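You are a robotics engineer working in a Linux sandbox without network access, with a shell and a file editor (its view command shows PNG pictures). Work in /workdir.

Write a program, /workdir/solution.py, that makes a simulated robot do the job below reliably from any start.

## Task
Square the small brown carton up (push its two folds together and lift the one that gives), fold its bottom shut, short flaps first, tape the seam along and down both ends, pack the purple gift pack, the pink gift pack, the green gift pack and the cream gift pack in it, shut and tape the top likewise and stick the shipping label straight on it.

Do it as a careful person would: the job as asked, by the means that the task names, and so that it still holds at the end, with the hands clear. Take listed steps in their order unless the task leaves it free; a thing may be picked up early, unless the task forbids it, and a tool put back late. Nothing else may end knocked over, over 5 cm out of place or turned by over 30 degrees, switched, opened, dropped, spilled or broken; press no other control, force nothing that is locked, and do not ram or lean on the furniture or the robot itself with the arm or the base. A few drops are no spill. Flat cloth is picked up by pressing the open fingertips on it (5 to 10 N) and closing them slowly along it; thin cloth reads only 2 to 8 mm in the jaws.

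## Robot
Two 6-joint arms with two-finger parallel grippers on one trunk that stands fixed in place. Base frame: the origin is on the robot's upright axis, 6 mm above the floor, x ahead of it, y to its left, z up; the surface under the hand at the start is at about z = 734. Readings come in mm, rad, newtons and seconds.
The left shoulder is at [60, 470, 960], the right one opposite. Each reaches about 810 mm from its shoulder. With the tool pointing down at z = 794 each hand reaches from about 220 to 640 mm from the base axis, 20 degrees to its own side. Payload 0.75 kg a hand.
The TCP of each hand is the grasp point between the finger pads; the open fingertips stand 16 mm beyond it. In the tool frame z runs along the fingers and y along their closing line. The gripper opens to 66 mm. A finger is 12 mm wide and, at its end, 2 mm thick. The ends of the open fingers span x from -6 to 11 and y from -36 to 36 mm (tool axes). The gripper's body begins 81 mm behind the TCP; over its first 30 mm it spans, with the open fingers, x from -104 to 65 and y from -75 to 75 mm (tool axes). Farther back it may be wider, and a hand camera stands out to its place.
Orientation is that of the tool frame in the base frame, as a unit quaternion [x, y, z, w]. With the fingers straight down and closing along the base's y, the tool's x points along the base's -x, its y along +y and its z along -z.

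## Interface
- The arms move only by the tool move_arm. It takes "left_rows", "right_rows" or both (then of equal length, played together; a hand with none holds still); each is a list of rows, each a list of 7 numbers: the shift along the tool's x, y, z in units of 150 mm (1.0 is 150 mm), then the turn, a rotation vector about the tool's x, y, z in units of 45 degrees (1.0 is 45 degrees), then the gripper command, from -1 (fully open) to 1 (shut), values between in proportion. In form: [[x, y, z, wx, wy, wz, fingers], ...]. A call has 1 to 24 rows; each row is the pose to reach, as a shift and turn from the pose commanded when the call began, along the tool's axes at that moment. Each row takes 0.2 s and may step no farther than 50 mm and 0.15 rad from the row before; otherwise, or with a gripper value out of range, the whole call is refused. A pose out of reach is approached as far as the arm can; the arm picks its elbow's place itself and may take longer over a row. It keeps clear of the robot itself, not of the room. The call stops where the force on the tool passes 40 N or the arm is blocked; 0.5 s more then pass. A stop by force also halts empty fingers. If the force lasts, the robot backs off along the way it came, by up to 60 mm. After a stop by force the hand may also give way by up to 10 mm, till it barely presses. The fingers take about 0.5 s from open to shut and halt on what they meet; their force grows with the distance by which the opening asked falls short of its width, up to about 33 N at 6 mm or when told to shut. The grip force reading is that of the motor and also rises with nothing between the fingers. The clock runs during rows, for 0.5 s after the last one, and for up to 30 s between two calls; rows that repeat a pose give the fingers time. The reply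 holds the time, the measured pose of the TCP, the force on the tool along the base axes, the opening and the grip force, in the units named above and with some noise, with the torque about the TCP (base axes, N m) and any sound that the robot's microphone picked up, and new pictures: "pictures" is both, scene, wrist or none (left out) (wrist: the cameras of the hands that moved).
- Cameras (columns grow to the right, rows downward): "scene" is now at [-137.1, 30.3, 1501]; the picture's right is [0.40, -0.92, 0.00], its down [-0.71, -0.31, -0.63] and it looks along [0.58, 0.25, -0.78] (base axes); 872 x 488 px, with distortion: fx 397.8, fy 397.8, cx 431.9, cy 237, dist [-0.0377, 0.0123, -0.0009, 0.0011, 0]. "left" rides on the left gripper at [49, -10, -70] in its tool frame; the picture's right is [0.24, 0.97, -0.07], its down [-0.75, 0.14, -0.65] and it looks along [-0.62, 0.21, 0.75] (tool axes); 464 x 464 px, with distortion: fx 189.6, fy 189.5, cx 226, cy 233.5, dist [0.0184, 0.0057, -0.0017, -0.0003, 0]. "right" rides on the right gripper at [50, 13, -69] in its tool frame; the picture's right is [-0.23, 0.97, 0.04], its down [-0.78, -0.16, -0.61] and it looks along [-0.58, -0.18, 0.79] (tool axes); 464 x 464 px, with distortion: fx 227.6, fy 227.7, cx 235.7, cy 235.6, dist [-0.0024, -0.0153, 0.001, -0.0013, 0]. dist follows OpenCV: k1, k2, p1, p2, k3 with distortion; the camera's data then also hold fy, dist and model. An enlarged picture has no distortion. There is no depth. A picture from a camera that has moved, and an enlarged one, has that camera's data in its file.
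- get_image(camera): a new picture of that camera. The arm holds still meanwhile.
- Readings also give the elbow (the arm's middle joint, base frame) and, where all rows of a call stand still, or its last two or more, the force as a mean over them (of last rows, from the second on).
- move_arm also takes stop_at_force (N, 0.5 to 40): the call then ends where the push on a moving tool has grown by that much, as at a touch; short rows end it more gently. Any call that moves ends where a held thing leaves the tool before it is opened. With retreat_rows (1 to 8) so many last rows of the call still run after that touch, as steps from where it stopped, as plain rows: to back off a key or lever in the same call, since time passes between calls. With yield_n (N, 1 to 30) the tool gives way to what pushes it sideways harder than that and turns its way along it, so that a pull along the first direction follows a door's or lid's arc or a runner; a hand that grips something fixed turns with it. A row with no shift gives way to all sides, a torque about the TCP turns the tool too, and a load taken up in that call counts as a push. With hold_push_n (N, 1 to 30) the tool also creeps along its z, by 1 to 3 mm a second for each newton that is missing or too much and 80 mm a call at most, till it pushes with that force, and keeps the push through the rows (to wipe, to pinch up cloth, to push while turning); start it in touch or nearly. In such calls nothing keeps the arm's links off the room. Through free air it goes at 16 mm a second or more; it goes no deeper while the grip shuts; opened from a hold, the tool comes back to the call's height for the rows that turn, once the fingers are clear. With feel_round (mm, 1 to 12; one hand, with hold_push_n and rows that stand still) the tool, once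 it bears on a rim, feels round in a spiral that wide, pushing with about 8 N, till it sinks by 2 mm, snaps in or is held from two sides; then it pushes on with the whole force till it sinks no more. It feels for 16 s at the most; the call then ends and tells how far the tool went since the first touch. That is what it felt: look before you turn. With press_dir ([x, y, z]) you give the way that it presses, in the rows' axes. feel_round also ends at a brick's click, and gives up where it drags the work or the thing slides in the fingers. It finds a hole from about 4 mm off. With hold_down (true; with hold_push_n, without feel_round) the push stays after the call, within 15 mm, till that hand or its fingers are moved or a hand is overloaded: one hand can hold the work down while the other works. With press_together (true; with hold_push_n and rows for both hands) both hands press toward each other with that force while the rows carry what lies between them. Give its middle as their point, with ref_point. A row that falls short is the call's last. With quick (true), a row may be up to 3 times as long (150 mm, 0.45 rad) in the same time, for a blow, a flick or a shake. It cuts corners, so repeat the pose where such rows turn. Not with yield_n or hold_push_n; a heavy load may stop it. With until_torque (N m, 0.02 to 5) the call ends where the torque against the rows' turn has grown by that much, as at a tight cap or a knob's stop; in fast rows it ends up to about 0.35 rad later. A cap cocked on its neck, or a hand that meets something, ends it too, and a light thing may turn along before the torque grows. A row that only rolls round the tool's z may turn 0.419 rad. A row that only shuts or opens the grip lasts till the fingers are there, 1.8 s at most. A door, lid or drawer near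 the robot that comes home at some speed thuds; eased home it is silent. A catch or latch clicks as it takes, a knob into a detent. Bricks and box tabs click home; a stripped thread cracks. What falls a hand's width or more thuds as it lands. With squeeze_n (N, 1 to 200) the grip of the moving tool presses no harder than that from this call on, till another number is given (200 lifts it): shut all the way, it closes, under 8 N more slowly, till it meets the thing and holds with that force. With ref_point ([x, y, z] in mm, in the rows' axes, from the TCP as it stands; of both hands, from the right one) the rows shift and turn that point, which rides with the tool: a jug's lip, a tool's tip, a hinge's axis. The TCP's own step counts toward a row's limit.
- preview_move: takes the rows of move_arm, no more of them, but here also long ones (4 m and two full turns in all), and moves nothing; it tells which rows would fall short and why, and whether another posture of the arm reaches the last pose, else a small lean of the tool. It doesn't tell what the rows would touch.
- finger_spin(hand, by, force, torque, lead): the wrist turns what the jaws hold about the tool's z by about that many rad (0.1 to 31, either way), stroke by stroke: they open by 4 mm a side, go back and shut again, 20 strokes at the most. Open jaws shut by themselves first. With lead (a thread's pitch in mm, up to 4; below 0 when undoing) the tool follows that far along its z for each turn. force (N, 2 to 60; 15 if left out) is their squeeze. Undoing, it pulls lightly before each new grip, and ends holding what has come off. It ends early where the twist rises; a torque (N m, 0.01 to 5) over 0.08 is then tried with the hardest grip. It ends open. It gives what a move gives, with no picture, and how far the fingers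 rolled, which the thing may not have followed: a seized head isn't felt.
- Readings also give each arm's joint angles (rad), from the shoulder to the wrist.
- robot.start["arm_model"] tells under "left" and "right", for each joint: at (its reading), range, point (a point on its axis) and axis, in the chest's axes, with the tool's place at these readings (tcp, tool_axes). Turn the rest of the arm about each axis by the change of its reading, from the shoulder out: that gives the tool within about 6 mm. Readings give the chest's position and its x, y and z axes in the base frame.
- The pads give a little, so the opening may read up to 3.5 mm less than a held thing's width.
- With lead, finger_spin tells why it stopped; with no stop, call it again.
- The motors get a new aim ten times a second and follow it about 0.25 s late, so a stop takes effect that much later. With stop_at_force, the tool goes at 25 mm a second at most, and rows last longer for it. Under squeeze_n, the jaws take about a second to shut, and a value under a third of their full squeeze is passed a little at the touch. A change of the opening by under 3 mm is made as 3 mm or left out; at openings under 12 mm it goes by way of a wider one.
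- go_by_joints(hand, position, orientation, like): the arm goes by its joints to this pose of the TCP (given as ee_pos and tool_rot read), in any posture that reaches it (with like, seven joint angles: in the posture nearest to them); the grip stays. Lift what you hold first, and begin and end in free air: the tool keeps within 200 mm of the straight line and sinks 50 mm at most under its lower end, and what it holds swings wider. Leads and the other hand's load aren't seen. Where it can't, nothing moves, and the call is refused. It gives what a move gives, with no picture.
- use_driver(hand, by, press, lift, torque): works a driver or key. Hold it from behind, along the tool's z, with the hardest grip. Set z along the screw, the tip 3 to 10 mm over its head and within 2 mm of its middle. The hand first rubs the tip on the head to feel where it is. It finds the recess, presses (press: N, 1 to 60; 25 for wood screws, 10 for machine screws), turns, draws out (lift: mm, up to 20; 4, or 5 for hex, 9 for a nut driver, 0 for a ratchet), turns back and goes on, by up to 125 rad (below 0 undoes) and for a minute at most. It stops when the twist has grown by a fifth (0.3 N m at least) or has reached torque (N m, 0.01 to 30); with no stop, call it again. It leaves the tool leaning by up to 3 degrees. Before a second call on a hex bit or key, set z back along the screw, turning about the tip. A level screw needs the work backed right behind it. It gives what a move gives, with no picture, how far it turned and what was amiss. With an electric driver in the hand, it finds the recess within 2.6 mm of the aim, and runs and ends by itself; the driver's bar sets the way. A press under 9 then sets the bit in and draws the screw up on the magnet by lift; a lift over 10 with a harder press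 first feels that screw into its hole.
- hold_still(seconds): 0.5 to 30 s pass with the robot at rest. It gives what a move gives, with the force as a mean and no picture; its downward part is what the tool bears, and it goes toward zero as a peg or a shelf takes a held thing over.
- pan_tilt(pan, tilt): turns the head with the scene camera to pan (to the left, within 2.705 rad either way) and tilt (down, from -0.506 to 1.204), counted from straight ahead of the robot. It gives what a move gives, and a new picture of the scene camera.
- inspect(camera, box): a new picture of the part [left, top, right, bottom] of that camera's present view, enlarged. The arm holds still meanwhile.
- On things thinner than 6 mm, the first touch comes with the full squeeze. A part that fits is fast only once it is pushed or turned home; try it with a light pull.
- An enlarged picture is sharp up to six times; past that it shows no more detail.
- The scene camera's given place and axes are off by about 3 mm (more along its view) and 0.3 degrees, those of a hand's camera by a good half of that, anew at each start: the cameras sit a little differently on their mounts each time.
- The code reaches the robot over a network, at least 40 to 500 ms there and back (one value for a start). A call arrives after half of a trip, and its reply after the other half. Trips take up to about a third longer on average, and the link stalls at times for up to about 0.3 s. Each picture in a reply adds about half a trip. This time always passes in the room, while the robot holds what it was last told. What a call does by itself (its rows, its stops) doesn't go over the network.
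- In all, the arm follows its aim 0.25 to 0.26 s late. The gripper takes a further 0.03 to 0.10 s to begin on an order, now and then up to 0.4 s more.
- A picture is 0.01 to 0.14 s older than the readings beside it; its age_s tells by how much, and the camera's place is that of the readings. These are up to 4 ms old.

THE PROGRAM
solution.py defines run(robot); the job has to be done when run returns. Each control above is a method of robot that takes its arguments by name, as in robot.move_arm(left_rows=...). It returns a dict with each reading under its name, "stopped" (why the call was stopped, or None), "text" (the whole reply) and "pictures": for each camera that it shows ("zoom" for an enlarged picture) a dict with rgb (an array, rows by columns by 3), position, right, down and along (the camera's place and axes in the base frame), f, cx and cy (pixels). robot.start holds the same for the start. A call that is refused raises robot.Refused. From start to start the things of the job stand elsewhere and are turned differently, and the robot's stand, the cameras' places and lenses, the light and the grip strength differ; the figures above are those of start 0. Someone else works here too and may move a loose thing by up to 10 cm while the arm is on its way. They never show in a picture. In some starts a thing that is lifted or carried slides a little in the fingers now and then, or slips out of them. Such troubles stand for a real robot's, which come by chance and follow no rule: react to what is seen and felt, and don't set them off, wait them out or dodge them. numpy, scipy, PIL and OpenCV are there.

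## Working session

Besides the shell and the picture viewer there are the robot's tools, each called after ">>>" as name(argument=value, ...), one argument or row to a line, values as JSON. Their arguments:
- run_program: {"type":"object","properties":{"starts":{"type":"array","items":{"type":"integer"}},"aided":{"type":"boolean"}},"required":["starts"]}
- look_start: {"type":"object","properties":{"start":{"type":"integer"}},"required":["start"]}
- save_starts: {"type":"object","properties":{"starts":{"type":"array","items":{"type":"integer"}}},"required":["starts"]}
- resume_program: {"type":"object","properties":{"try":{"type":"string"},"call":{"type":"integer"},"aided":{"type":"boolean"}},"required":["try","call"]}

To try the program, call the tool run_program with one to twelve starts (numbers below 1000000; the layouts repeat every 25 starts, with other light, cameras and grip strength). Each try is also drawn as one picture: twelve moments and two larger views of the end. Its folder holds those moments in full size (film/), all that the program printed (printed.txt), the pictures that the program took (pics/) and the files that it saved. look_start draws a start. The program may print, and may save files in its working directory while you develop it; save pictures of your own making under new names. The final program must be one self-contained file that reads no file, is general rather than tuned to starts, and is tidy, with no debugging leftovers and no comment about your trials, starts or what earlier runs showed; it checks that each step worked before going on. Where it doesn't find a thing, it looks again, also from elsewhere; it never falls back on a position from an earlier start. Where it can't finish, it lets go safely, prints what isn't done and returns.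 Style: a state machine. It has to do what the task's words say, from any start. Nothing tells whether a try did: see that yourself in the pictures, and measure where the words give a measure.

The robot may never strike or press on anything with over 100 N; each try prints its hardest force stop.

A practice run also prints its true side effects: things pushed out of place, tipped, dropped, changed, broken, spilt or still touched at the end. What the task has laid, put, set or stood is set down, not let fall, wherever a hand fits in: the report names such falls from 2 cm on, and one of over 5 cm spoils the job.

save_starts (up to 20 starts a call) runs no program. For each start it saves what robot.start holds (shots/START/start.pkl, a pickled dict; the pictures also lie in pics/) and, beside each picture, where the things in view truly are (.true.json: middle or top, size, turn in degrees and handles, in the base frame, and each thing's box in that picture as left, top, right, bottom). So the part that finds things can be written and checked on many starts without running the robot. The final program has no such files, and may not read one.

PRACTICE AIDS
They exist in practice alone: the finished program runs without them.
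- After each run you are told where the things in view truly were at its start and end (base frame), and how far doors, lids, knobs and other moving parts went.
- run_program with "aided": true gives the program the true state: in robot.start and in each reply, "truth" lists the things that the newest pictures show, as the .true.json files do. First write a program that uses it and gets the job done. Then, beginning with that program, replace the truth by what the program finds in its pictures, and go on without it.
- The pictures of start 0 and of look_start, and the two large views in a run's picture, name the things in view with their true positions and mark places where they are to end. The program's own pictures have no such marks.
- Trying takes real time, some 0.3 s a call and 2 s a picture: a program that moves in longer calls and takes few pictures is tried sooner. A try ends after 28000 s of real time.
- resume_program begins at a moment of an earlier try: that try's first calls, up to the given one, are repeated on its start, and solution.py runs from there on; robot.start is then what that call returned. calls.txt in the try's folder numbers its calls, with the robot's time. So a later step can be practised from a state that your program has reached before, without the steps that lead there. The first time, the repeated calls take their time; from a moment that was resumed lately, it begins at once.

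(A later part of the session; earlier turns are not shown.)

```bash
cd /workdir && cat src/e_finding.py src/f_bench.py
```

```text
# ---------------------------------------------------------------- finding things

def ramp(values, low, high):
    return np.clip((values - low) / (high - low), 0, 1).astype(np.float32)


def likely(view, places, image, share=0.4):
    """Those places round which the image is strong."""
    strength = view.at(view.pixels(places), cv2.GaussianBlur(image, (0, 0), 12 * view.scale(places.mean(0))))
    return places[strength >= share * strength.max()]


def slide(views, shape, frame, reaches=(7.0, 4.0, 2.0, 1.2)):
    """Refine the place and the turn of a rigid thing that stands level."""
    def placed(numbers):
        return frame.turned(Z, numbers[2]).shifted((*numbers[:2], 0))

    numbers, share = fit(views, lambda n: moved(placed(n), shape), (0, 0, 0), (15, 15, 10), reaches)
    return placed(numbers), share


def white_tone(view, table):
    """The tone of white paper, from the brightest things at the back of the bench."""
    tones = view.at(view.pixels(grid(250, 400, 8) + (720, 50, table)), cv2.GaussianBlur(view.tones, (0, 0), 1.0))
    return np.median(tones[tones[:, 0] >= np.percentile(tones[:, 0], 92)], axis=0)


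def likeness(view, tone, spread):
    apart = (cv2.GaussianBlur(view.tones, (0, 0), 1.2) - tone) / spread
    return np.exp(-0.5 * (apart ** 2).sum(-1)).astype(np.float32)


def dark_lines(view, places):
    """An image that is strong near thin dark lines, such as slots and print."""
    patch = np.ones((2 * round(6 * view.scale(places.mean(0))) + 1,) * 2, np.uint8)
    lines = cv2.morphologyEx(cv2.GaussianBlur(view.tones[..., 0], (0, 0), 0.6), cv2.MORPH_BLACKHAT, patch)
    return 0.15 + ramp(cv2.dilate(lines, patch), 0.08, 0.3) * (1 - view.hidden())


def find_flat_carton(view, white, places):
    brown = np.maximum(likeness(view, white + (-0.5, 0.25, 0.33), (0.3, 0.15, 0.14)), 0.7 * view.hidden())
    slots = np.array([(x, -50, 8) for x in (-125, -100, -75, 75, 100, 125)])
    paint = [(grid(120, 180, 30) - 85 * Y, brown), (slots, dark_lines(view, places))]
    shape = Carton.lying(Pose(), 2).blocks()
    _, base = search(view, shape, places, range(-48, 49, 4), 12, paint)
    return search(view, shape, grid(20, 20, 5) + base.p, base.yaw + np.arange(-4, 4.1), 5, paint)


def find_pack(view, tone, size, places):
    suits = likeness(view, tone, (0.2, 0.12, 0.08))
    around = np.array([*[(x, y, 0) for x in (-40, 0, 40) for y in (-45, 45)], (-90, 0, 0), (90, 0, 0)])
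    paint = [(grid(56, 16, 16), np.maximum(suits, 0.5 * view.hidden())), (around, 1 - suits),
             (grid(36, 4, 6), dark_lines(view, places))]
    return search(view, Pack.shape(size), likely(view, places, suits, 0.2), range(-90, 90, 9), 6, paint)


def find_gun(view, places):
    red = ramp(view.tones[..., 1], 0.7, 1.2)
    return search(view, Gun.SHAPE, likely(view, places, red, 0.6), range(-180, 180, 5), 7, [(Gun.RED, red)])


def find_label(view, places):
    tones = cv2.GaussianBlur(view.tones, (0, 0), 1.0)
    middle = np.median(view.at(view.pixels(places))[:, 0])
    white, dark = ramp(tones[..., 0], middle, middle + 0.4), ramp(tones[..., 0], middle, middle - 0.4)
    paint = [(Label.WHITE, white), (Label.DARK, dark)]
    return search(view, [*Label.EDGE, Label.FEEDER], likely(view, places, white), range(-48, 49, 8), 7, paint)


def find_lying_carton(views, base, reach):
    """The base and the corner angle of a half open carton near `base`, and the share of its edges found."""
    corners = range(2, 63, 6)
    for step in (10, 4):
        yaws = base.yaw + np.arange(-3, 4) * step / 2.5
        found = [(*search(views[0], Carton.lying(Pose(), corner).blocks(), grid(reach, reach, step) + base.p, yaws, step), corner)
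                 for corner in corners]
        _, base, corner = max(found, key=lambda f: f[0])
        reach, corners = 12, np.arange(max(2, corner - 4), corner + 5, 2)
    numbers, share = fit(views, lambda n: Carton.lying(level(*n[:4]), n[4]).blocks(),
                         (*base.p, base.yaw, corner), (10, 10, 0.2, 5, 5))
    return level(*numbers[:4]), numbers[4], share


def find_carton(views, guess, reach, loose):
    """A standing carton within `reach` mm of a guess, and the share of its edges found.

    The flaps numbered in `loose` are looked for anew; the others are about as in the guess."""
    view, frame = views[0], guess.frame
    corners = [guess.corner] if abs(guess.corner - 90) < 5 else np.arange(max(8, guess.corner - 30), guess.corner + 31, 5)
    for step in (8, 4) if reach > 30 else (4,):
        turns = round(reach / step / 1.5)
        found = [(*search(view, replace(guess, frame=Pose(), corner=corner).blocks(), grid(reach, reach, step) + frame.p,
                          frame.yaw + np.arange(-turns, turns + 1) * step / 2.5, step), corner) for corner in corners]
        _, frame, corner = max(found, key=lambda f: f[0])
        reach, corners = 12, [c for c in corners if abs(c - corner) < 9]
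    carton = replace(guess, frame=frame, corner=corner)
    for index in loose:
        carton = find_flap(view, carton, index)

    def build(numbers):
        return Carton(level(*numbers[:4]), numbers[4], tuple(numbers[5:]), guess.lower)

    numbers, share = fit(views, lambda n: build(n).blocks(), (*frame.p, frame.yaw, corner, *carton.upper),
                         (10, 10, 0.2, 5, 3, 2, 2, 2, 2))
    return build(numbers), share


def find_flap(view, carton, index):
    """The carton with one upper flap folded as far as the picture shows."""
    blurred = cv2.GaussianBlur(view.tones, (0, 0), 1.5 * view.scale(carton.frame.p))
    found = []
    for change in range(-45, 46, 3):
        trial = carton.folded({index: carton.upper[index] + change})
        blocks = trial.blocks()[:8]
        edges = Outline(view, [blocks[index]]).of([blocks[index]])
        edges = edges[view.sees(edges.mean(1), blocks)]
        found.append(((view.contrast(edges, blurred, 3.0) - 0.4).sum() / (len(edges) + 8) - 0.001 * abs(change), trial))
    return max(found, key=lambda f: f[0])[1]


def find_held(views, shape, frame, pivot, spread):
    """A thing in a hand, which may have slid and turned about `pivot`: its frame and the share of its edges found."""
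    def placed(numbers):
        return frame @ Pose.placing(pivot, pivot + numbers[:3], from_rotvec(np.radians(numbers[3:])))

    trials = [vec(x, 0, 0, 0, pitch, 0) for x in np.linspace(-2, 2, 5) * spread[0] for pitch in np.arange(-30, 31, 2.0)]
    scores = np.zeros(len(trials))
    for view in views:
        outline = Outline(view, moved(frame, shape))
        edges = np.array([outline.of(moved(placed(trial), shape)) for trial in trials])
        scores += view.contrast(edges, cv2.GaussianBlur(view.tones, (0, 0), 3.0), 3.0).sum(1)
    numbers, share = fit(views, lambda n: moved(placed(n), shape), trials[scores.argmax()], spread, (7, 5, 3, 2, 1.5))
    return placed(numbers), share


def camera_offset(arm, views):
    """How far a hand's camera truly sits from its given place, by the open fingers in views in the tool's frame."""
    edges = [piece for side in (1, -1) for piece in wire(arm.FINGER_EDGE * (1, side, 1))]
    return fit(views, lambda by: moved(Pose(-by), edges), (0, 0, 0), (2, 2, 2), (5, 3, 2, 1, 0.5))[0]


def calibrate(sightings, blocks):
    """The zero errors of the arms' joints, and the shift of the things, that make hand pictures match the things.

    A sighting is an arm, the readings of its joints, and a view taken at them."""
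    arms = list(dict.fromkeys(arm for arm, _, _ in sightings))
    trials = np.radians(list(itertools.product(np.arange(-7.5, 7.6, 1.25), repeat=3)))
    scores = {arm: 0.0 for arm in arms}
    for arm, motors, view in sightings:
        _, fore, wrist, tool = arm.chain(motors)
        axes = np.array([fore.R[:, 2], fore.R[:, 1], tool.R[:, 2]]) * arm.signs[3:, None]
        edges = Outline(view, blocks, 40.0).of(blocks) - wrist.p
        edges = np.einsum("nij,kej->nkei", Rotation.from_rotvec(-trials @ axes).as_matrix(), edges) + wrist.p
        scores[arm] += view.contrast(edges, cv2.GaussianBlur(view.tones, (0, 0), 2.0), 7.0).sum(1)
    mounts = [arm.forward(motors).inverse() @ view.frame for arm, motors, view in sightings]

    def build(numbers):
        errors = numbers[3:].reshape(-1, 6)
        for (arm, motors, view), mount, play in zip(sightings, mounts, errors[len(arms):]):
            view.frame = arm.forward(motors + errors[arms.index(arm)] + play) @ mount
        return moved(Pose(numbers[:3]), blocks)

    guess = np.concatenate([(0, 0, 0), *[(0, 0, 0, *trials[scores[arm].argmax()]) for arm in arms], np.zeros(6 * len(sightings))])
    spread = np.r_[4, 4, 4, np.radians([1, 1, 1, 3, 3, 3] * len(arms) + [0.15, 0.15, 0.2, 0.3, 0.3, 0.3] * len(sightings))]
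    numbers, share = fit([view for _, _, view in sightings], build, guess, spread, (16, 12, 9, 6, 4, 2.5, 2))
    return dict(zip(arms, numbers[3:].reshape(-1, 6))), numbers[:3], share


class Eyes:
    """The cameras' pictures as views in the frame that the arms work in."""

    AHEAD, ASIDE = (0.0, 0.87), ((0.35, 0.8), (-0.35, 0.8))

    def __init__(self, rig):
        self.rig = rig
        self.shift = np.zeros(3)
        self.wide = None

    def view(self, picture):
        return View(picture, Pose(self.shift), [solid for arm in self.rig.arms for solid in arm.blocks()])

    def scene(self, head=None):
        reply = self.rig.call("pan_tilt", pan=head[0], tilt=head[1]) if head else self.rig.call("get_image", camera="scene")
        self.wide = self.view(reply["pictures"]["scene"])
        return self.wide

    def close(self, blocks, margin=40.0):
        """An enlarged view of some cuboids."""
        corners = np.concatenate([CORNERS @ solid.T for solid in blocks])
        pixels, margin = self.wide.pixels(corners), margin * self.wide.scale(corners.mean(0))
        low = np.clip(pixels.min(0) - margin, 0, self.wide.size - 40)
        high = np.clip(pixels.max(0) + margin, low + 30, self.wide.size - 1)
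        return self.view(self.rig.call("inspect", camera="scene", box=[int(v) for v in (*low, *high)])["pictures"]["zoom"])

    def wrist(self, arm):
        picture = self.rig.call("get_image", camera=arm.side)["pictures"][arm.side]
        return View(picture, arm.pose @ Pose(arm.camera_offset) @ arm.reading.inverse(), arm.finger_blocks())

    def seek(self, name, finder):
        """What the finder finds in the scene; where it finds nothing, the head turns to look again."""
        found = finder(self.scene())
        for head in self.ASIDE:
            if found is None:
                found = finder(self.scene(head))
                self.scene(self.AHEAD)
        if found is None:
            raise Trouble(f"the {name} is not to be seen")
        return found


class Bench:
    """What is known of the bench and the things on it. The see_ methods bring it up to date."""

    PLATFORM = box((-400, 178), (-800, 800), (780, 833))
    SIDE_WALL = box((-400, 1000), (600, 700), (600, 1700))

    def __init__(self, eyes):
        self.eyes = eyes
        self.table = 738.0
        self.white = self.base = self.carton = self.gun = self.label = None
        self.packs, self.pack_size = {}, Pack.SIZE

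    def pack_blocks(self):
        return [solid for frame in self.packs.values() for solid in moved(frame, Pack.shape(self.pack_size))]

    def obstacles(self):
        blocks = [self.PLATFORM, self.SIDE_WALL, box((100, 1000), (-900, 900), (600, self.table)), *self.pack_blocks()]
        if self.carton:
            blocks += self.carton.blocks()
        if self.gun:
            blocks += moved(self.gun, Gun.BULK)
        if self.label:
            back_row = box((self.label.p[0] + 130, 1200), (-900, 900), (600, self.table + 330))
            blocks += [*moved(self.label, Label.FEEDER), back_row]
        return blocks

    def see_flat_carton(self, measure_table=False):
        def finder(view):
            _, base = find_flat_carton(view, self.white, grid(180, 240, 10) + (420, 90, self.table))
            numbers, share = fit([self.eyes.close(Carton.lying(base, 2).blocks(), 25)], lambda n: Carton.lying(level(*n), 2).blocks(),
                                 (*base.p, base.yaw), (15, 15, 10 if measure_table else 0.1, 5), (10, 7, 4, 2, 1.2))
            return level(*numbers) if share > 0.35 else None

        self.base = self.eyes.seek("flat carton", finder)
        self.carton, self.table = Carton.lying(self.base, 2), self.base.p[2]

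    def see_lying_carton(self):
        for reach in (50, 130):
            view = self.eyes.close(Carton.lying(self.base, 25).blocks(), reach)
            base, corner, share = find_lying_carton([view], self.base, reach)
            if share > 0.4:
                self.base, self.carton = base, Carton.lying(base, corner)
                return
        self.see_flat_carton()

    def see_carton(self, guess=None, loose=()):
        guess = guess or self.carton
        for reach in (24, 120):
            carton, share = find_carton([self.eyes.close(guess.blocks(), reach)], guess, reach, loose)
            if share > 0.42:
                self.carton = carton
                return carton
        raise Trouble("the carton does not look as it should")

    def pack_in(self, view, colour):
        """The frame and the size of a pack that lies on the bench, or None."""
        places = grid(290, 420, 6) + (490, 230, self.table + self.pack_size[2])
        score, top = find_pack(view, self.white + Pack.TONES[colour], self.pack_size, places)

        def frame(numbers):
            return level(*numbers[:2], self.table + numbers[5], numbers[2])

        close = self.eyes.close(moved(top, Pack.shape(self.pack_size)))
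        numbers, share = fit([close], lambda n: moved(frame(n), Pack.shape(n[3:])),
                             (*top.p[:2], top.yaw, *self.pack_size), (15, 15, 10, 5, 2, 2), (10, 7, 4, 2, 1.2))
        return (frame(numbers), numbers[3:]) if score > 0.1 and share > 0.4 else None

    def see_pack(self, colour):
        self.packs[colour], size = self.eyes.seek(f"{colour} gift pack", lambda view: self.pack_in(view, colour))
        return size

    def see_gun(self):
        def finder(view):
            score, gun = find_gun(view, grid(250, 300, 6) + (480, -330, self.table + Gun.HEIGHT))
            gun, share = slide([self.eyes.close(moved(gun, Gun.BULK))], Gun.SHAPE, gun, (12, 7, 4, 2, 1.2))
            return gun if score > 0.15 and share > 0.45 else None

        self.gun = self.eyes.seek("tape gun", finder)

    def see_label(self):
        def finder(view):
            score, label = find_label(view, grid(200, 300, 7) + (630, -200, self.table + Label.HEIGHT))
            label, share = slide([self.eyes.close(moved(label, Label.EDGE))], Label.EDGE, label)
            return label if score > 0.3 and share > 0.5 else None

        self.label = self.eyes.seek("shipping label", finder)

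    def still_there(self, arm, shape, frame):
        """Where the hand's own camera sees a thing that should lie at `frame`."""
        found, share = slide([self.eyes.wrist(arm)], shape, frame, (10, 7, 4, 2, 1.5))
        if share < 0.35:
            raise Trouble("a thing is no longer where it was")
        return found
```

```bash
cd /workdir && sed -n 1,330p src/g_job.py
```

```text
# ---------------------------------------------------------------- the job

class Job:
    """The state machine. A state does one step, checks it and gives the next state."""

    SQUARING, BOTTOM_UP, UPRIGHT = (380, 10, 0), (395, -25, 65), (370, 15, 65)
    GUN_RAISED = np.radians([10, -10, 130, 0, -30, -10])
    SLOTS = {"purple": (52, 0, 13), "pink": (-8, 0, 8), "green": (61, 1, 15), "cream": (1, 1, 8)}
    TRIES = 4

    def __init__(self, robot):
        self.rig = Rig(robot, self.obstacles)
        self.eyes = Eyes(self.rig)
        self.bench = Bench(self.eyes)
        self.left, self.right = self.rig.arms
        self.gun_home = self.gun_grip = self.label_grip = None
        self.strips = 0
        self.to_do = ["square the carton up", "shut and tape its bottom", *(f"pack the {c} gift pack" for c in self.SLOTS),
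                      "shut and tape its top", "stick the label on"]
        self.state = self.again = self.survey
        self.failures = collections.Counter()

    def run(self):
        while self.state:
            self.step()
        if self.to_do:
            print("Not done: " + "; ".join(self.to_do) + ".")

    def step(self):
        """Run one state. After trouble, let go and take the job up at `self.again`."""
        state = self.again = self.state
        try:
            self.state = state()
        except Trouble as trouble:
            print(f"{state.__name__}: {trouble}")
            self.failures[state.__name__, len(self.to_do)] += 1
            self.state = self.again if max(self.failures.values()) < self.TRIES else None
            self.let_go()

    def let_go(self):
        for arm in (self.right, self.left):
            try:
                if arm.load:
                    self.lay_gun_down()
                arm.held = []
                self.rig.fingers([arm], max(OPEN, opening(arm.width + 25)), squeeze_n=200)
                if arm.pose.p[2] < self.bench.table + 300:
                    self.rig.move({arm: arm.pose.shifted(25 * Z - 50 * arm.pose.R[:, 2])}, mm=10)
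                self.rig.park(arm)
            except Trouble as trouble:
                print(f"letting go: {trouble}")

    def obstacles(self):
        return self.bench.obstacles()

    def station(self, place):
        """The carton as it is, moved to a place of work."""
        carton = self.bench.carton
        return replace(carton, frame=level(*place[:2], carton.frame.p[2], place[2]))

    def both(self, pose, *steps):
        """Ways for both hands, from a function of the hand's side (1 is left) and a step's numbers."""
        return {arm: [pose(side, *step) for step in steps] for arm, side in ((self.left, 1), (self.right, -1))}

    def check_pinch(self, *arms):
        if not all(1 < arm.width < 5 for arm in arms):
            raise Trouble("a flap is not between the fingers")

    # ------------------------------------------------------------ getting ready

    def survey(self):
        bench = self.bench
        for arm in self.rig.arms:
            self.rig.move({arm: arm.pose.shifted(Z * max(0.0, 950 - arm.pose.p[2]))}, grip=OPEN)
            self.rig.park(arm)
        bench.white = white_tone(self.eyes.scene(Eyes.AHEAD), bench.table)
        bench.see_flat_carton(measure_table=True)
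        bench.pack_size = np.median([bench.see_pack(colour) for colour in self.SLOTS], axis=0)
        bench.see_gun()
        bench.see_label()
        return self.calibrate_arms

    def calibrate_arms(self):
        """Each hand looks at the things from four sides, which tells where it truly is."""
        rig, bench = self.rig, self.bench
        self.again = self.survey
        shots = []
        for arm, side in ((self.left, 1), (self.right, -1)):
            own = []
            for bearing, slant, roll in ((60, 35, 180), (100, 35, 90), (75, 45, 0), (35, 35, -80)):
                ahead = turn(Z, -side * bearing)[:, 0]
                axes = aim(ahead * sin(slant) - Z * cos(slant), x=ahead) @ turn(Z, side * roll)
                camera = bench.carton.frame.p - 370 * axes[:, 2]
                rig.begin(arm, *([Pose.placing((50, 0, -70), camera + back * unit(arm.shoulder - camera), axes @ turn(Y, 25))]
                                 for back in (0, 50, 100, -50)))
                own.append((arm.motors, rig.call("get_image", camera=arm.side)["pictures"][arm.side], arm.finger_blocks()))
            rig.park(arm)
            arm.camera_offset = camera_offset(arm, [View(picture, arm.forward(q).inverse()) for q, picture, _ in own])
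            shots += [(arm, q, View(picture, Pose(arm.forward(q).R @ arm.camera_offset), fingers)) for q, picture, fingers in own]
        things = [*bench.carton.blocks(), *bench.pack_blocks(), *moved(bench.gun, Gun.SHAPE),
                  *moved(bench.label, [*Label.EDGE, Label.FEEDER])]
        zeros, shift, share = calibrate(shots, things)
        before = bench.base
        bench.see_flat_carton()
        if share < 0.4 or bench.base.gap(before)[0] > 3:
            raise Trouble("the hands' pictures do not agree with the scene")
        for arm, zero in zeros.items():
            arm.zero = zero
        bench.base, self.eyes.shift = bench.base.shifted(shift), shift
        bench.table += shift[2]
        return self.open_carton

    # ------------------------------------------------------------ squaring the carton up

    def open_carton(self):
        """Push the two folds together and lift the right one."""
        rig, bench, left, right = self.rig, self.bench, self.left, self.right
        self.again = self.check_opened
        bench.see_flat_carton()
        along = bench.base.R[:, 1]
        others = [*bench.pack_blocks(), *moved(bench.gun, Gun.BULK)]
        offset = max((-20, 0, 20), key=lambda x: min(25, distances(bench.base @ [(x, 128, 20), (x, -298, 20)], others).min()))
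        left_fold, right_fold = bench.base @ (offset, 120, 0), bench.base @ (offset, -290, 0)

        def tip(side, at, lean=16.5):
            return Pose.placing((2, -2 * side, 16), at, aim(-Z * cos(lean) - side * along * sin(lean), y=along))

        def beside(side, height):
            return tip(side, (left_fold if side > 0 else right_fold) + 8 * side * along + Z * height)

        def push():
            return (left.force - right.force) @ along / 2

        for arm, way in self.both(beside, (90,), (0,)).items():
            rig.begin(arm, way)
        rig.move(self.both(beside, (50,)), grip=SHUT)
        seen, share = slide([self.eyes.close(bench.carton.blocks())], Carton.lying(Pose(), 2).blocks(), bench.base)
        if share < 0.35 or seen.gap(bench.base)[0] > 4:
            raise Trouble("the carton has been moved")
        rig.move(self.both(beside, (14,)), mm=12)
        for arm in (left, right):
            if not rig.touch(arm, -35 * Z) or abs((arm.pose @ TIP)[2] - bench.table) > 9:
                raise Trouble("a fingertip did not come down on the bench")
        floor = (right.pose @ TIP)[2] - bench.table
        rig.play({left: [left.command.shifted(-4 * Z)]})
        rig.move({right: [beside(-1, floor + 2.5), beside(-1, floor + 2.5).shifted(16 * along)]}, mm=5)
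        for _ in range(14):
            if push() < 10:
                rig.play({right: [right.command.shifted(3 * along)]})
        gap = (left.pose.p - right.pose.p) @ along
        rig.play({right: [right.command.shifted((Z + 0.3 * along) * lift) for lift in (8, 16, 22, 26)]})
        eased = left.command
        for _ in range(10):
            if push() < 26:
                rig.play({left: [left.command.shifted(-2.5 * along)], right: [right.command.shifted(2.5 * along)]})
        crease = left.pose @ TIP - along * (gap - 9 - Carton.SHORT)
        radius = Carton.SHORT - 2
        for angle in range(10, 78, 8):
            spoke = Z * sin(angle) - along * cos(angle)
            lean = eased.turned(bench.base.R[:, 0], -max(0, angle - 50) / 2, left.pose @ TIP)
            rig.play({left: [left.command.toward(lean, 0.7)], right: right.commands([tip(-1, crease + radius * spoke)])})
            radius += np.clip((right.force @ spoke - 9) / 3, -3, 4)
        down = [crease + (radius + more) * (Z * sin(angle) - along * cos(angle)) for angle, more in ((60, 2), (45, 4), (25, 6))]
        rig.move({right: [tip(-1, at) for at in (*down, down[-1] - 40 * along + 10 * Z, down[-1] - 60 * along + 90 * Z)]}, mm=20)
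        rig.move({left: left.pose.shifted(100 * Z + 20 * along)})
        return self.check_opened

    def check_opened(self):
        self.rig.park(self.left, self.right)
        self.bench.see_lying_carton()
        return self.stand_carton if self.bench.carton.corner > 13 else self.open_carton

    def stand_carton(self):
        """Pinch the raised fold, and roll the carton onto its top flaps."""
        rig, bench, right = self.rig, self.bench, self.right
        self.again = self.check_opened
        across, along = bench.base.R.T[:2]
        corner = bench.carton.corner
        low = bench.base @ (0, 120, Carton.CARD)
        raised = low - Carton.LONG * along + Carton.SHORT * (Z * sin(corner) - along * cos(corner))
        diagonal, sloping = unit(low - raised), along * cos(20) - Z * sin(20)

        def fork(at, slope):
            ahead = (along * cos(slope) - Z * sin(slope)) * cos(20) + across * sin(20)
            return Pose.placing(TIP, at - 20 * across, aim(ahead, y=along * sin(slope) + Z * cos(slope)))

        def sheet(roll, slope, lift):
            middle = low - 205 * cos(slope) * along + Z * (lift + 205 * sin(slope) + 133 * sin(roll) * cos(slope))
            return Pose(middle, turn(across, -slope) @ aim(Z * sin(roll) - across * cos(roll), y=along))

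        grip = sheet(0, 20, 0).inverse() @ fork(low - 368 * sloping, 20)
        rolling = [sheet(*step) @ grip for step in ((0, 20, 0), (20, 14, 12), (45, 8, 15), (70, 3, 15), (90, 0, 15), (90, 0, -5))]
        entry = [fork(raised - 50 * diagonal + 35 * Z, 30), fork(raised + 30 * diagonal + 10 * Z, 28), rolling[0]]
        rig.fingers([right], OPEN)
        rig.begin(right, entry + rolling)
        rig.move({right: entry}, mm=15)
        rig.fingers([right], SHUT)
        if not 4 < right.width < 16:
            raise Trouble("the fold is not between the fingers")
        self.again = self.check_standing
        bench.carton = Carton(sheet(90, 0, 0).shifted(-20 * across), 25.0)
        rig.move({right: rolling[1:]}, mm=10, rad=0.08)
        rig.move({right: rolling[-1].shifted(5 * Z)}, mm=0.5, ease=OPEN)
        rig.move({right: right.pose.shifted(30 * Z - 90 * along)}, mm=10)
        return self.check_standing

    def check_standing(self):
        self.again = self.check_opened
        self.rig.park(self.left, self.right)
        self.bench.see_carton()
        return self.square_carton

    def square_carton(self):
        """With a short flap in each hand, bend the corners past square and back."""
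        rig, bench = self.rig, self.bench
        self.again = self.check_standing
        carton, there = bench.carton, self.station(self.SQUARING)

        def pinch(side, part, corner, lift):
            held = Carton(carton.frame.toward(there.frame, part), corner)
            return held.pinch("left" if side > 0 else "right", -12, 55 + lift, side)

        bending = [(0, carton.corner, 12), (0.5, max(60, carton.corner), 12), (1, 95, 12), (1, 132, 12), (1, 92, 12), (1, 92, -2)]
        rig.fingers(rig.arms, opening(min(40, 97 * sin(carton.corner))))
        for arm, way in self.both(pinch, (0, carton.corner, 55), *bending).items():
            rig.begin(arm, way)
        if bench.see_carton().frame.gap(carton.frame)[0] > 4:
            raise Trouble("the carton has been moved")
        rig.move(self.both(pinch, (0, carton.corner, 40)))
        rig.move(self.both(pinch, (0, carton.corner, 0)), mm=8)
        rig.fingers(rig.arms, SHUT)
        self.check_pinch(*rig.arms)
        bench.carton = replace(there, corner=80.0)
        rig.move(self.both(pinch, *bending), mm=12)
        self.check_pinch(*rig.arms)
        bench.carton = replace(there, corner=91.0)
        return self.fold_bottom_short_flaps

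    # ------------------------------------------------------------ folding

    def fold_bottom_short_flaps(self):
        """Push both short flaps far in, so that they spring back no higher than level."""
        rig, carton = self.rig, self.bench.carton
        self.again = self.check_bottom_short_flaps

        def pad(side, fold, width=4.0, out=None, along=24):
            tilt = np.interp(fold, (0, 90, 100, 120, 140, 160), (0, -30, -30, -12, 0, 8))
            return carton.pad("left" if side > 0 else "right", fold, out or np.interp(fold, (90, 150), (57, 50)),
                              -along * side, side, tilt, -side * min(fold, 140) / 7, width)

        if self.left.grip != SHUT:
            rig.fingers(rig.arms, opening(40))
            for arm, way in self.both(pad, (0, 40, 120), (100, 40)).items():
                rig.begin(arm, way)
        rig.move(self.both(pad, (0, 40)), mm=3, ease=opening(40))
        self.bench.carton = carton.folded({0: 90, 1: 90})
        rig.move(self.both(pad, *[(fold, 40) for fold in range(10, 101, 10)]), mm=8)
        rig.move(self.both(pad, (110, 20), (120,)), mm=4, ease=SHUT)
        rig.move(self.both(pad, (130,), (143,), (156,), (168,)), mm=6)
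        rig.move(self.both(pad, (140,), (115,), (90,), (30, 4, 130)))
        return self.check_bottom_short_flaps

    def check_bottom_short_flaps(self):
        self.rig.park(self.left, self.right)
        carton = self.bench.see_carton(loose=(0, 1))
        self.again = self.fold_bottom_short_flaps
        if min(carton.upper[:2]) < 82 or abs(carton.corner - 90) > 6:
            raise Trouble("the short flaps do not stay down")
        self.tick("square the carton up")
        return self.turn_carton

    def turn_carton(self):
        """Turn the carton by a long flap, so that each hand faces one long flap."""
        rig, left, carton, there = self.rig, self.left, self.bench.see_carton(), self.station(self.BOTTOM_UP)

        def pinch(part, out, facing):
            return replace(carton, frame=carton.frame.toward(there.frame, part)).pinch("back", 30, out, facing, -30)

        rig.fingers([left], opening(40))
        way = rig.begin(left, *([pinch(*step, facing) for step in ((0, 130), (0, 50), (0.5, 52), (1, 50), (1, 130))] for facing in (1, -1)))
        rig.move({left: way[1]}, mm=15)
        rig.fingers([left], SHUT)
        self.check_pinch(left)
        self.bench.carton = there
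        rig.move({left: way[2:4]}, mm=12, rad=0.08)
        rig.fingers([left], opening(40))
        rig.move({left: [way[4], way[4].shifted(150 * Y)]})
        if abs(wrapped(self.bench.see_carton().frame.yaw - there.frame.yaw)) > 8:
            raise Trouble("the carton did not turn with the hand")
        return self.fold_bottom_long_flaps

    def fold_bottom_long_flaps(self):
        """Each hand folds a long flap with one finger while the other backs the wall."""
        rig, left, right = self.rig, self.left, self.right
        carton = self.bench.see_carton(loose=(2, 3))
        outward = carton.frame.R[:, 0]
        rig.fingers(rig.arms, OPEN)
        ways = {}
        for arm, side, sign in ((left, "back", 1), (right, "front", -1)):
            options = [[carton.fork(side, fold, 52, 0, facing, swing=swing) for fold in (-10, 0, 15, 30, 45, 60, 75, 90, 96)]
                       for swing in (0, 12, -12) for facing in (1, -1)]
            ways[arm] = rig.begin(arm, *([way[0].shifted(50 * sign * outward + 15 * Z), *way] for way in options))
        rig.move({arm: way[1] for arm, way in ways.items()}, mm=15)
        self.bench.carton = carton.folded({2: 45, 3: 45})
        rig.move({arm: way[2:] for arm, way in ways.items()}, mm=5)
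        rig.press(right, 14)
        rig.move({left: [ways[left][5], ways[left][5].shifted(90 * outward + 60 * Z)]}, mm=20)
        self.bench.see_carton(carton.folded({2: 90, 3: 45}), loose=(3,))
        return self.hold_lid

    def fold_top_flaps(self):
        """Fold the short flaps, and while the left hand holds the near one, the right long flap over them."""
        rig, left, right = self.rig, self.left, self.right
        carton = self.bench.see_carton(loose=(2, 3, 0, 1))
        outward = carton.frame.R[:, 0]

        def pad(side, fold, out=None):
            out = out or np.interp(fold, (96, 150), (57, 50))
            if side > 0:
                return carton.pad("left", fold, out, -25, -1, -15 if fold < 100 else 3, 10)
            return carton.pad("right", fold, out, np.interp(fold, (110, 150), (-5, 24)), -1, np.interp(fold, (140, 160), (0, 8)), 20)

        rig.fingers(rig.arms, SHUT, squeeze_n=200)
        for arm, way in self.both(pad, (-12, 115), (-18, 60), (96,)).items():
            rig.begin(arm, way)
        rig.move(self.both(pad, (-18, 60)), mm=15)
        self.bench.carton = carton.folded({0: 50, 1: 80})
        rig.move(self.both(pad, *[(fold,) for fold in range(0, 97, 12)]), mm=8)
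        rig.move({left: pad(1, 104), right: pad(-1, 120)}, mm=4)
```

```bash
cd /workdir && sed -n 331,660p src/g_job.py
```

```text
        rig.press(left, 14)
        rig.move({right: [pad(-1, fold) for fold in (130, 145, 160, 172)]}, mm=6)
        rig.move({right: [*(pad(-1, fold) for fold in (140, 115, 90)), pad(-1, 30, 110), pad(-1, 30, 130).shifted(-160 * outward)]})
        carton = self.bench.see_carton(carton.folded({0: 106, 1: 90}), loose=(1,))
        if carton.upper[1] < 78:
            raise Trouble("the far short flap does not stay down")
        rig.move({left: [carton.pad("left", fold, 74, -25, -1, 5, 10).turned(Z, -30) for fold in (88, 100)]}, mm=5)
        rig.press(left, 14)
        way = [carton.fork("front", fold, np.interp(fold, (0, 60), (64, 52)), -25, -1, 27) for fold in (-40, -20, *range(0, 91, 15), 96)]
        rig.begin(right, [way[0].shifted(30 * (Z - outward)), *way])
        rig.move({right: way[0]}, mm=15, grip=OPEN)
        rig.move({right: way[1:]}, mm=5)
        rig.press(right, 14)
        rig.move({left: [left.pose.shifted(130 * Z + 20 * outward), left.pose.shifted(140 * Z + 200 * outward)]}, mm=20)
        self.bench.see_carton(carton.folded({0: 90, 1: 90, 2: 90}), loose=(3,))
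        return self.hold_lid

    def hold_lid(self):
        """The left hand folds its long flap and takes over the other one too."""
        rig, left, right, carton = self.rig, self.left, self.right, self.bench.carton
        self.again = self.refold
        outward = carton.frame.R[:, 0]
        steps = [(fold, 69, 55) for fold in np.linspace(min(38, carton.upper[3] - 12), 78, 6)]
        way = [carton.poke(fold, out, 30, slope) for fold, out, slope in (*steps, (84, 80, 60), (86, 100, 65), (93, 100, 65))]
        rig.begin(left, [way[0].shifted(50 * outward + 30 * Z), *way])
        rig.move({left: way[0]}, mm=15, grip=SHUT)
        rig.move({left: way[1:]}, mm=6)
        rig.press(left, 20)
        rig.move({right: right.pose.shifted(80 * Z - 120 * outward)})
        rig.park(right)
        if min(self.bench.see_carton(replace(carton, upper=(90,) * 4), loose=(2, 3)).upper[2:]) < 82:
            raise Trouble("the long flaps are not down")
        return self.take_gun

    def refold(self):
        """The long flaps have been let go."""
        self.bench.carton = self.bench.carton.folded({2: 45, 3: 45})
        return self.spread_flaps if self.bench.carton.lower else self.fold_bottom_long_flaps

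    # ------------------------------------------------------------ taping

    def gun_ways(self, gun, grip):
        """Ways down to the lying gun, turned a little where the wrist needs it."""
        hands = [(gun @ grip).turned(Z, angle) for angle in (0, 3, -3, 6, -6, 9, -9)]
        ways = [[hand.shifted(70 * Z), hand] for hand in hands]
        for way in ways:
            joints = self.right.postures(way[0])[0]
            if self.right.leeway(way, joints) > 0.02:
                return way[1], joints
        raise Trouble("the tape gun's place is out of reach")

    def take_gun(self):
        """Pick the gun up by its handle, again if it has been moved or slips out."""
        rig, bench, right = self.rig, self.bench, self.right
        self.again = self.refold
        for _ in range(self.TRIES):
            try:
                right.held, right.load = [], 0.0
                rig.fingers([right], opening(50))
                rig.park(right)
                bench.see_gun()
                rig.travel(right, self.gun_ways(bench.gun, Gun.GRIP)[1])
                gun = bench.still_there(right, Gun.SHAPE, bench.gun)
                hand = self.gun_ways(gun, Gun.GRIP)[0]
                rig.move({right: hand}, mm=12)
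                rig.settle({right: hand})
                rig.fingers([right], SHUT)
                if abs(right.width - 23) < 5:
                    self.gun_home, self.gun_grip, bench.gun = self.gun_home or gun, Gun.GRIP, None
                    right.held, right.load = moved(Gun.GRIP.inverse(), Gun.BULK), 4.0
                    rig.move({right: hand.shifted(40 * Z)}, mm=8)
                    rig.travel(right, self.GUN_RAISED)
                    return self.lay_tape
            except Trouble as trouble:
                if right.held and right.width > 15:
                    raise
                print(f"take_gun: {trouble}")
        raise Trouble("the tape gun cannot be picked up")

    def see_gun_in_hand(self):
        right = self.right
        gun, share = find_held([self.eyes.wrist(right)], Gun.SHAPE, right.pose @ Gun.GRIP.inverse(), Gun.GRIP @ (0, 0, 5), (4, 1, 4, 2, 10, 5))
        if share < 0.4:
            raise Trouble("the tape gun does not sit in the hand")
        self.gun_grip = gun.inverse() @ right.pose

    def roll(self, *steps, mm=4.0):
        """Take the gun's roller through places in the seam's frame, each with the handle's slope."""
        seam = self.bench.carton.seam
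        self.rig.move({self.right: [seam @ Pose.placing(Gun.ROLLER, place, aim(-Y, x=X * cos(slope) - Z * sin(slope))) @ self.gun_grip
                                    for *place, slope in steps]}, mm=mm, rad=min(0.08, mm / 100))

    def lay_tape(self):
        """Roll the tape up the far end, along the seam and down the near end, and tip the gun to cut it."""
        rig, left, carton = self.rig, self.left, self.bench.carton
        self.again = self.check_tape
        self.strips += 1
        self.roll((134, -110, 16, 80), mm=20)
        self.see_gun_in_hand()
        rig.heard = ""
        self.roll((162, -60, 6, 88), (160, 0, -34, 88), (158, 0, -55, 88), mm=12)
        self.roll((106, 0, -55, 88))
        self.roll((106, 0, -14, 88))
        self.roll((106, 0, 4, 82), (102, 0, 2, 60), (96, 0, -5, 45), (43, 0, -7, 45))
        if "rip" not in rig.heard:
            raise Trouble("the tape did not take")
        aside = carton.poke(90, 36, 0, 65)
        rig.move({left: [left.pose.shifted(15 * Z), aside.shifted(15 * Z), aside.shifted(-3 * Z)]}, mm=8)
        rig.press(left, 20)
        self.roll((0, 0, -7, 40), (-126, 0, -7, 39), mm=5)
        self.roll((-155, 0, -7, 38), (-155, 0, -15, 38))
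        self.roll((-119, 0, -15, 38))
        self.roll((-119, 0, -50, 38))
        for slope in (44, 50, 56):
            if "snap" not in rig.heard:
                self.roll((-119, 0, -52, slope))
        self.roll((-180, 0, -48, 45), (-205, 0, 5, 45), mm=6)
        self.roll((-200, -30, 40, 60), (-100, -200, 60, 75), mm=12)
        return self.put_gun_back

    def lay_gun_down(self):
        rig, right = self.rig, self.right
        rig.travel(right, self.GUN_RAISED)
        hand, joints = self.gun_ways(self.gun_home, self.gun_grip)
        rig.travel(right, joints)
        rig.move({right: hand}, mm=8)
        right.held, right.load = [], 0.0
        rig.fingers([right], opening(50))
        rig.move({right: hand.shifted(90 * Z)})
        self.bench.gun = self.gun_home

    def put_gun_back(self):
        self.again = self.check_tape
        self.lay_gun_down()
        self.rig.move({self.left: [self.left.pose.shifted(40 * Z), self.left.pose.shifted(150 * (Y + Z))]})
        self.rig.park(self.left, self.right)
        self.bench.see_gun()
        return self.check_tape

    def check_tape(self):
        carton = self.bench.see_carton(replace(self.bench.carton, upper=(90,) * 4), loose=(2, 3))
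        self.rig.begin(self.right, *([carton.seam @ Pose((200, -40, 60), aim((-0.2, 0.3, -1), x=X))],))
        self.eyes.wrist(self.right)
        self.rig.park(self.right)
        self.tick("shut and tape its top" if carton.lower else "shut and tape its bottom")
        return self.take_label if carton.lower else self.flip_carton

    # ------------------------------------------------------------ packing

    def flip_carton(self):
        """Hold the carton between both hands' tips and roll it over."""
        rig, bench = self.rig, self.bench
        carton = bench.see_carton()
        self.again = self.check_flipped

        def tip(side, out, lift, roll):
            ahead = -side * X * cos(10) - Z * sin(10)
            axes = turn(ahead, -side * (roll + 55)) @ aim(ahead, x=Z)
            return carton.frame @ Pose.placing(TIP, (side * (89 + out), 0, lift - 27), axes)

        over = [(-17, 0, 0), *[(-17, 78, roll) for roll in range(0, 181, 45)], (-17, -31, 180)]
        rig.fingers(rig.arms, SHUT)
        for arm, way in self.both(tip, (50, 60, 0), *over).items():
            rig.begin(arm, way)
        rig.move(self.both(tip, (12, 0, 0)), mm=20)
        rig.settle({self.left: tip(1, 12, 0, 0), self.right: tip(-1, 12, 0, 0)}, 3)
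        rig.move(self.both(tip, *over), mm=10, rad=0.1)
        rig.move(self.both(tip, (15, -28, 180), (50, 100, 180)), mm=10)
        return self.check_flipped

    def check_flipped(self):
        bench = self.bench
        self.again = self.flip_carton
        frame = bench.carton.frame
        self.rig.park(self.left, self.right)
        bench.see_carton(Carton(level(*frame.p[:2], bench.table + Carton.LID, frame.yaw), 180 - bench.carton.corner, lower=90.0))
        return self.spread_flaps

    def spread_flaps(self):
        """Bend both long flaps outward to make room for the hand, and bring the carton within its reach."""
        rig = self.rig
        carton, there = self.bench.see_carton(loose=(2, 3)), self.station(self.UPRIGHT)
        rig.fingers(rig.arms, opening(45))
        ways = {}
        for arm, side, lean, fold in ((self.left, "back", -20, carton.upper[3]), (self.right, "front", 0, carton.upper[2])):
            steps = [(0, fold, 125), (0, fold, 50), *[(k / 4, fold - (65 + fold) * k / 4, 50) for k in (1, 2, 3, 4)],
                     (1, -49, 50), (1, -32, 50), (1, -32, 125)]
            ways[arm] = rig.begin(arm, *([replace(carton, frame=carton.frame.toward(there.frame, part)).pinch(side, 0, out, facing, lean, bend)
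                                          for part, bend, out in steps] for facing in (1, -1)))
        rig.move({arm: way[1] for arm, way in ways.items()}, mm=15)
        rig.fingers(rig.arms, SHUT)
        self.check_pinch(*rig.arms)
        self.bench.carton = there.folded({2: -28, 3: -28})
        rig.move({arm: way[2:-1] for arm, way in ways.items()}, mm=6)
        rig.fingers(rig.arms, OPEN)
        rig.move({arm: way[-1] for arm, way in ways.items()}, mm=15)
        rig.park(*rig.arms)
        if max(self.bench.see_carton(loose=(2, 3)).upper[2:]) > -18:
            raise Trouble("the long flaps do not stay spread")
        return self.pack_gift if self.bench.packs else self.fold_top_flaps

    def pack_grasp(self, top):
        """The best way to take a pack: the hand in the pack's frame, and its way down."""
        bench, left, height = self.bench, self.left, self.bench.pack_size[2]
        near = [bench.PLATFORM, *bench.carton.blocks()]
        options = []
        for frame in (f for f in (top, top.turned(Z, 180)) if f.R[1, 0] > -0.3):
            for lean, roll in itertools.product((12, 18, 24), range(-21, 28, 3)):
                grip = Pose.placing(TIP, (-14, 0, 9 - height), aim(-Z * cos(lean) - X * sin(lean), x=X))
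                hand = (frame @ grip).turned(frame.R[:, 0], -roll, frame @ grip @ TIP)
                hand = hand.shifted(Z * max(0, 33 * abs(sin(roll)) - 6) - frame.R[:, 1] * roll / 9)
                stretch = np.linalg.norm(hand @ (0, 0, -left.HAND) + 50 * Z - left.shoulder)
                room = self.rig.clearance(left, [hand, hand.shifted(50 * Z)], near, 66).min()
                liked = np.interp(top.p[0], (480, 560), (0, 6))
                cost = abs(roll - liked) + lean / 2 + 3 * max(0, 12 - room) + 5 * max(0, stretch - 592)
                options.append((cost, grip, [hand.shifted(50 * Z), hand]))
        return min(options, key=lambda option: option[0])[1:]

    def pack_gift(self):
        """Take the next pack and lay it in the carton."""
        rig, bench, left = self.rig, self.bench, self.left
        colour = next(c for c in self.SLOTS if c in bench.packs)
        along, layer, roll = self.SLOTS[colour]
        _, width, height = bench.pack_size
        shape = Pack.shape(bench.pack_size)
        carton = bench.see_carton()
        bench.see_pack(colour)
        rig.fingers([left], OPEN)
        rig.begin(left, self.pack_grasp(bench.packs[colour])[1])
        grip, way = self.pack_grasp(bench.still_there(left, shape, bench.packs[colour]))
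        rig.move({left: way}, mm=8)
        rig.fingers([left], SHUT, squeeze_n=14)
        if not width - 8 < left.width < width + 14:
            raise Trouble(f"the {colour} gift pack is not between the fingers")
        left.held = moved(grip.inverse(), shape)
        rig.move({left: way[0].shifted(20 * unit(left.shoulder - way[0].p))}, mm=10)

        def hand(y, z, tilt=0.0):
            return carton.frame @ Pose((0, y, z + width / 2 * sin(tilt)), turn(X, tilt)) @ grip

        rest = (layer + 1) * height - 45
        above = hand(0.55 * along, height + 145).turned(carton.frame.R[:, 1], 15)
        rig.travel(left, left.postures(above)[0])
        rig.move({left: hand(0.55 * along, height + 65)}, mm=20)
        expected = left.pose @ grip.inverse()
        seen, share = find_held([self.eyes.wrist(left)], shape, expected, grip.p, (6, 1, 4, 2, 10, 2))
        if share > 0.4:
            grip = Pose(seen.inverse() @ left.pose.p, grip.R)
        rig.move({left: [hand(0.55 * along, height + 65), hand(along, rest + 45, roll), hand(along, rest, roll)]}, mm=8)
        rig.settle({left: hand(along, rest, roll)}, 3)
        if left.width < width - 8:
            raise Trouble(f"the {colour} gift pack has slipped out")
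        left.held = []
        rig.fingers([left], opening(width + 7))
        del bench.packs[colour]
        self.tick(f"pack the {colour} gift pack")
        self.again = self.pack_gift if bench.packs else self.fold_top_flaps
        rig.move({left: [hand(along, rest + 45, roll), hand(0.55 * along, height + 65), above]}, mm=20)
        rig.park(left)
        return self.again

    # ------------------------------------------------------------ labelling

    def take_label(self):
        """Pinch the end of the label that stands out from its feeder, and peel it off."""
        rig, bench, right = self.rig, self.bench, self.right
        bench.see_label()
        near = [*bench.carton.blocks(), *moved(bench.gun, Gun.BULK)]

        def grip(slope, facing):
            return Pose.placing(TIP, (15 - Label.LENGTH / 2, 0, -3), aim(X * cos(slope) - Z * sin(slope), x=Y * facing))

        def way(label, hand):
            return [label @ hand @ Pose((0, 0, -45)), label @ hand, label @ hand.shifted((-30, 0, 25)), label @ hand.shifted((-90, 0, 160))]

        slopes = [s for s in range(25, 70, 5) if rig.clearance(right, way(bench.label, grip(s, 1)), near, 24).min() > 10] or [70]
        rig.fingers([right], opening(24), squeeze_n=200)
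        hand = bench.label.inverse() @ rig.begin(right, *(way(bench.label, grip(s, f)) for s in slopes[:3] for f in (1, -1)))[1]
        poses = way(bench.still_there(right, [*Label.EDGE, Label.FEEDER], bench.label), hand)
        rig.move({right: poses[1]}, mm=8)
        rig.settle({right: poses[1]})
        rig.fingers([right], SHUT)
        rig.move({right: poses[2:]}, mm=8)
        self.label_grip = np.sign(hand.R[1, 0])
        self.eyes.wrist(right)
        return self.stick_label

    def stick_label(self):
        """Lay the label down from its free end on, beside the tape, and wipe it on."""
        rig, left, right = self.rig, self.left, self.right
        place = self.bench.see_carton().seam @ Pose((3, -45, 0))

        def hand(slope, lift=0.0, back=0.0):
            at = (57 - 99 * cos(slope) - back, 0, 3 + lift + 99 * sin(slope))
            return place @ Pose.placing(TIP, at, aim(X * cos(36) - Z * sin(36), x=Y * self.label_grip))

        def finger(x, lift):
            return place @ Pose.placing((-4, 0, 16), (x, 0, lift), aim(-Y * sin(50) - Z * cos(50), x=Z))

        rig.move({right: [hand(45, 80), hand(45, 25)]}, mm=20)
        self.eyes.close(moved(place, Label.EDGE), 80)
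        rig.move({right: [hand(slope) for slope in (45, 30, 15, 0)]}, mm=5)
        rig.begin(left, [finger(35, 60), finger(35, 0)])
        rig.move({left: [finger(35, 15), finger(35, -8)]}, mm=6, grip=SHUT)
        rig.move({right: hand(0, 4)}, mm=1, ease=opening(10))
        rig.move({right: [hand(0, 8, 30), hand(0, 60, 80)]}, mm=5)
        rig.park(right)
        rig.move({left: [finger(*step) for step in ((-54, -8), (-54, 15), (0, 15), (0, -8), (54, -8), (54, 60))]}, mm=6)
        rig.park(left)
        self.bench.see_carton()
        self.tick("stick the label on")
        return None

    def tick(self, item):
        if item in self.to_do:
            self.to_do.remove(item)


def run(robot):
    Job(robot).run()
```

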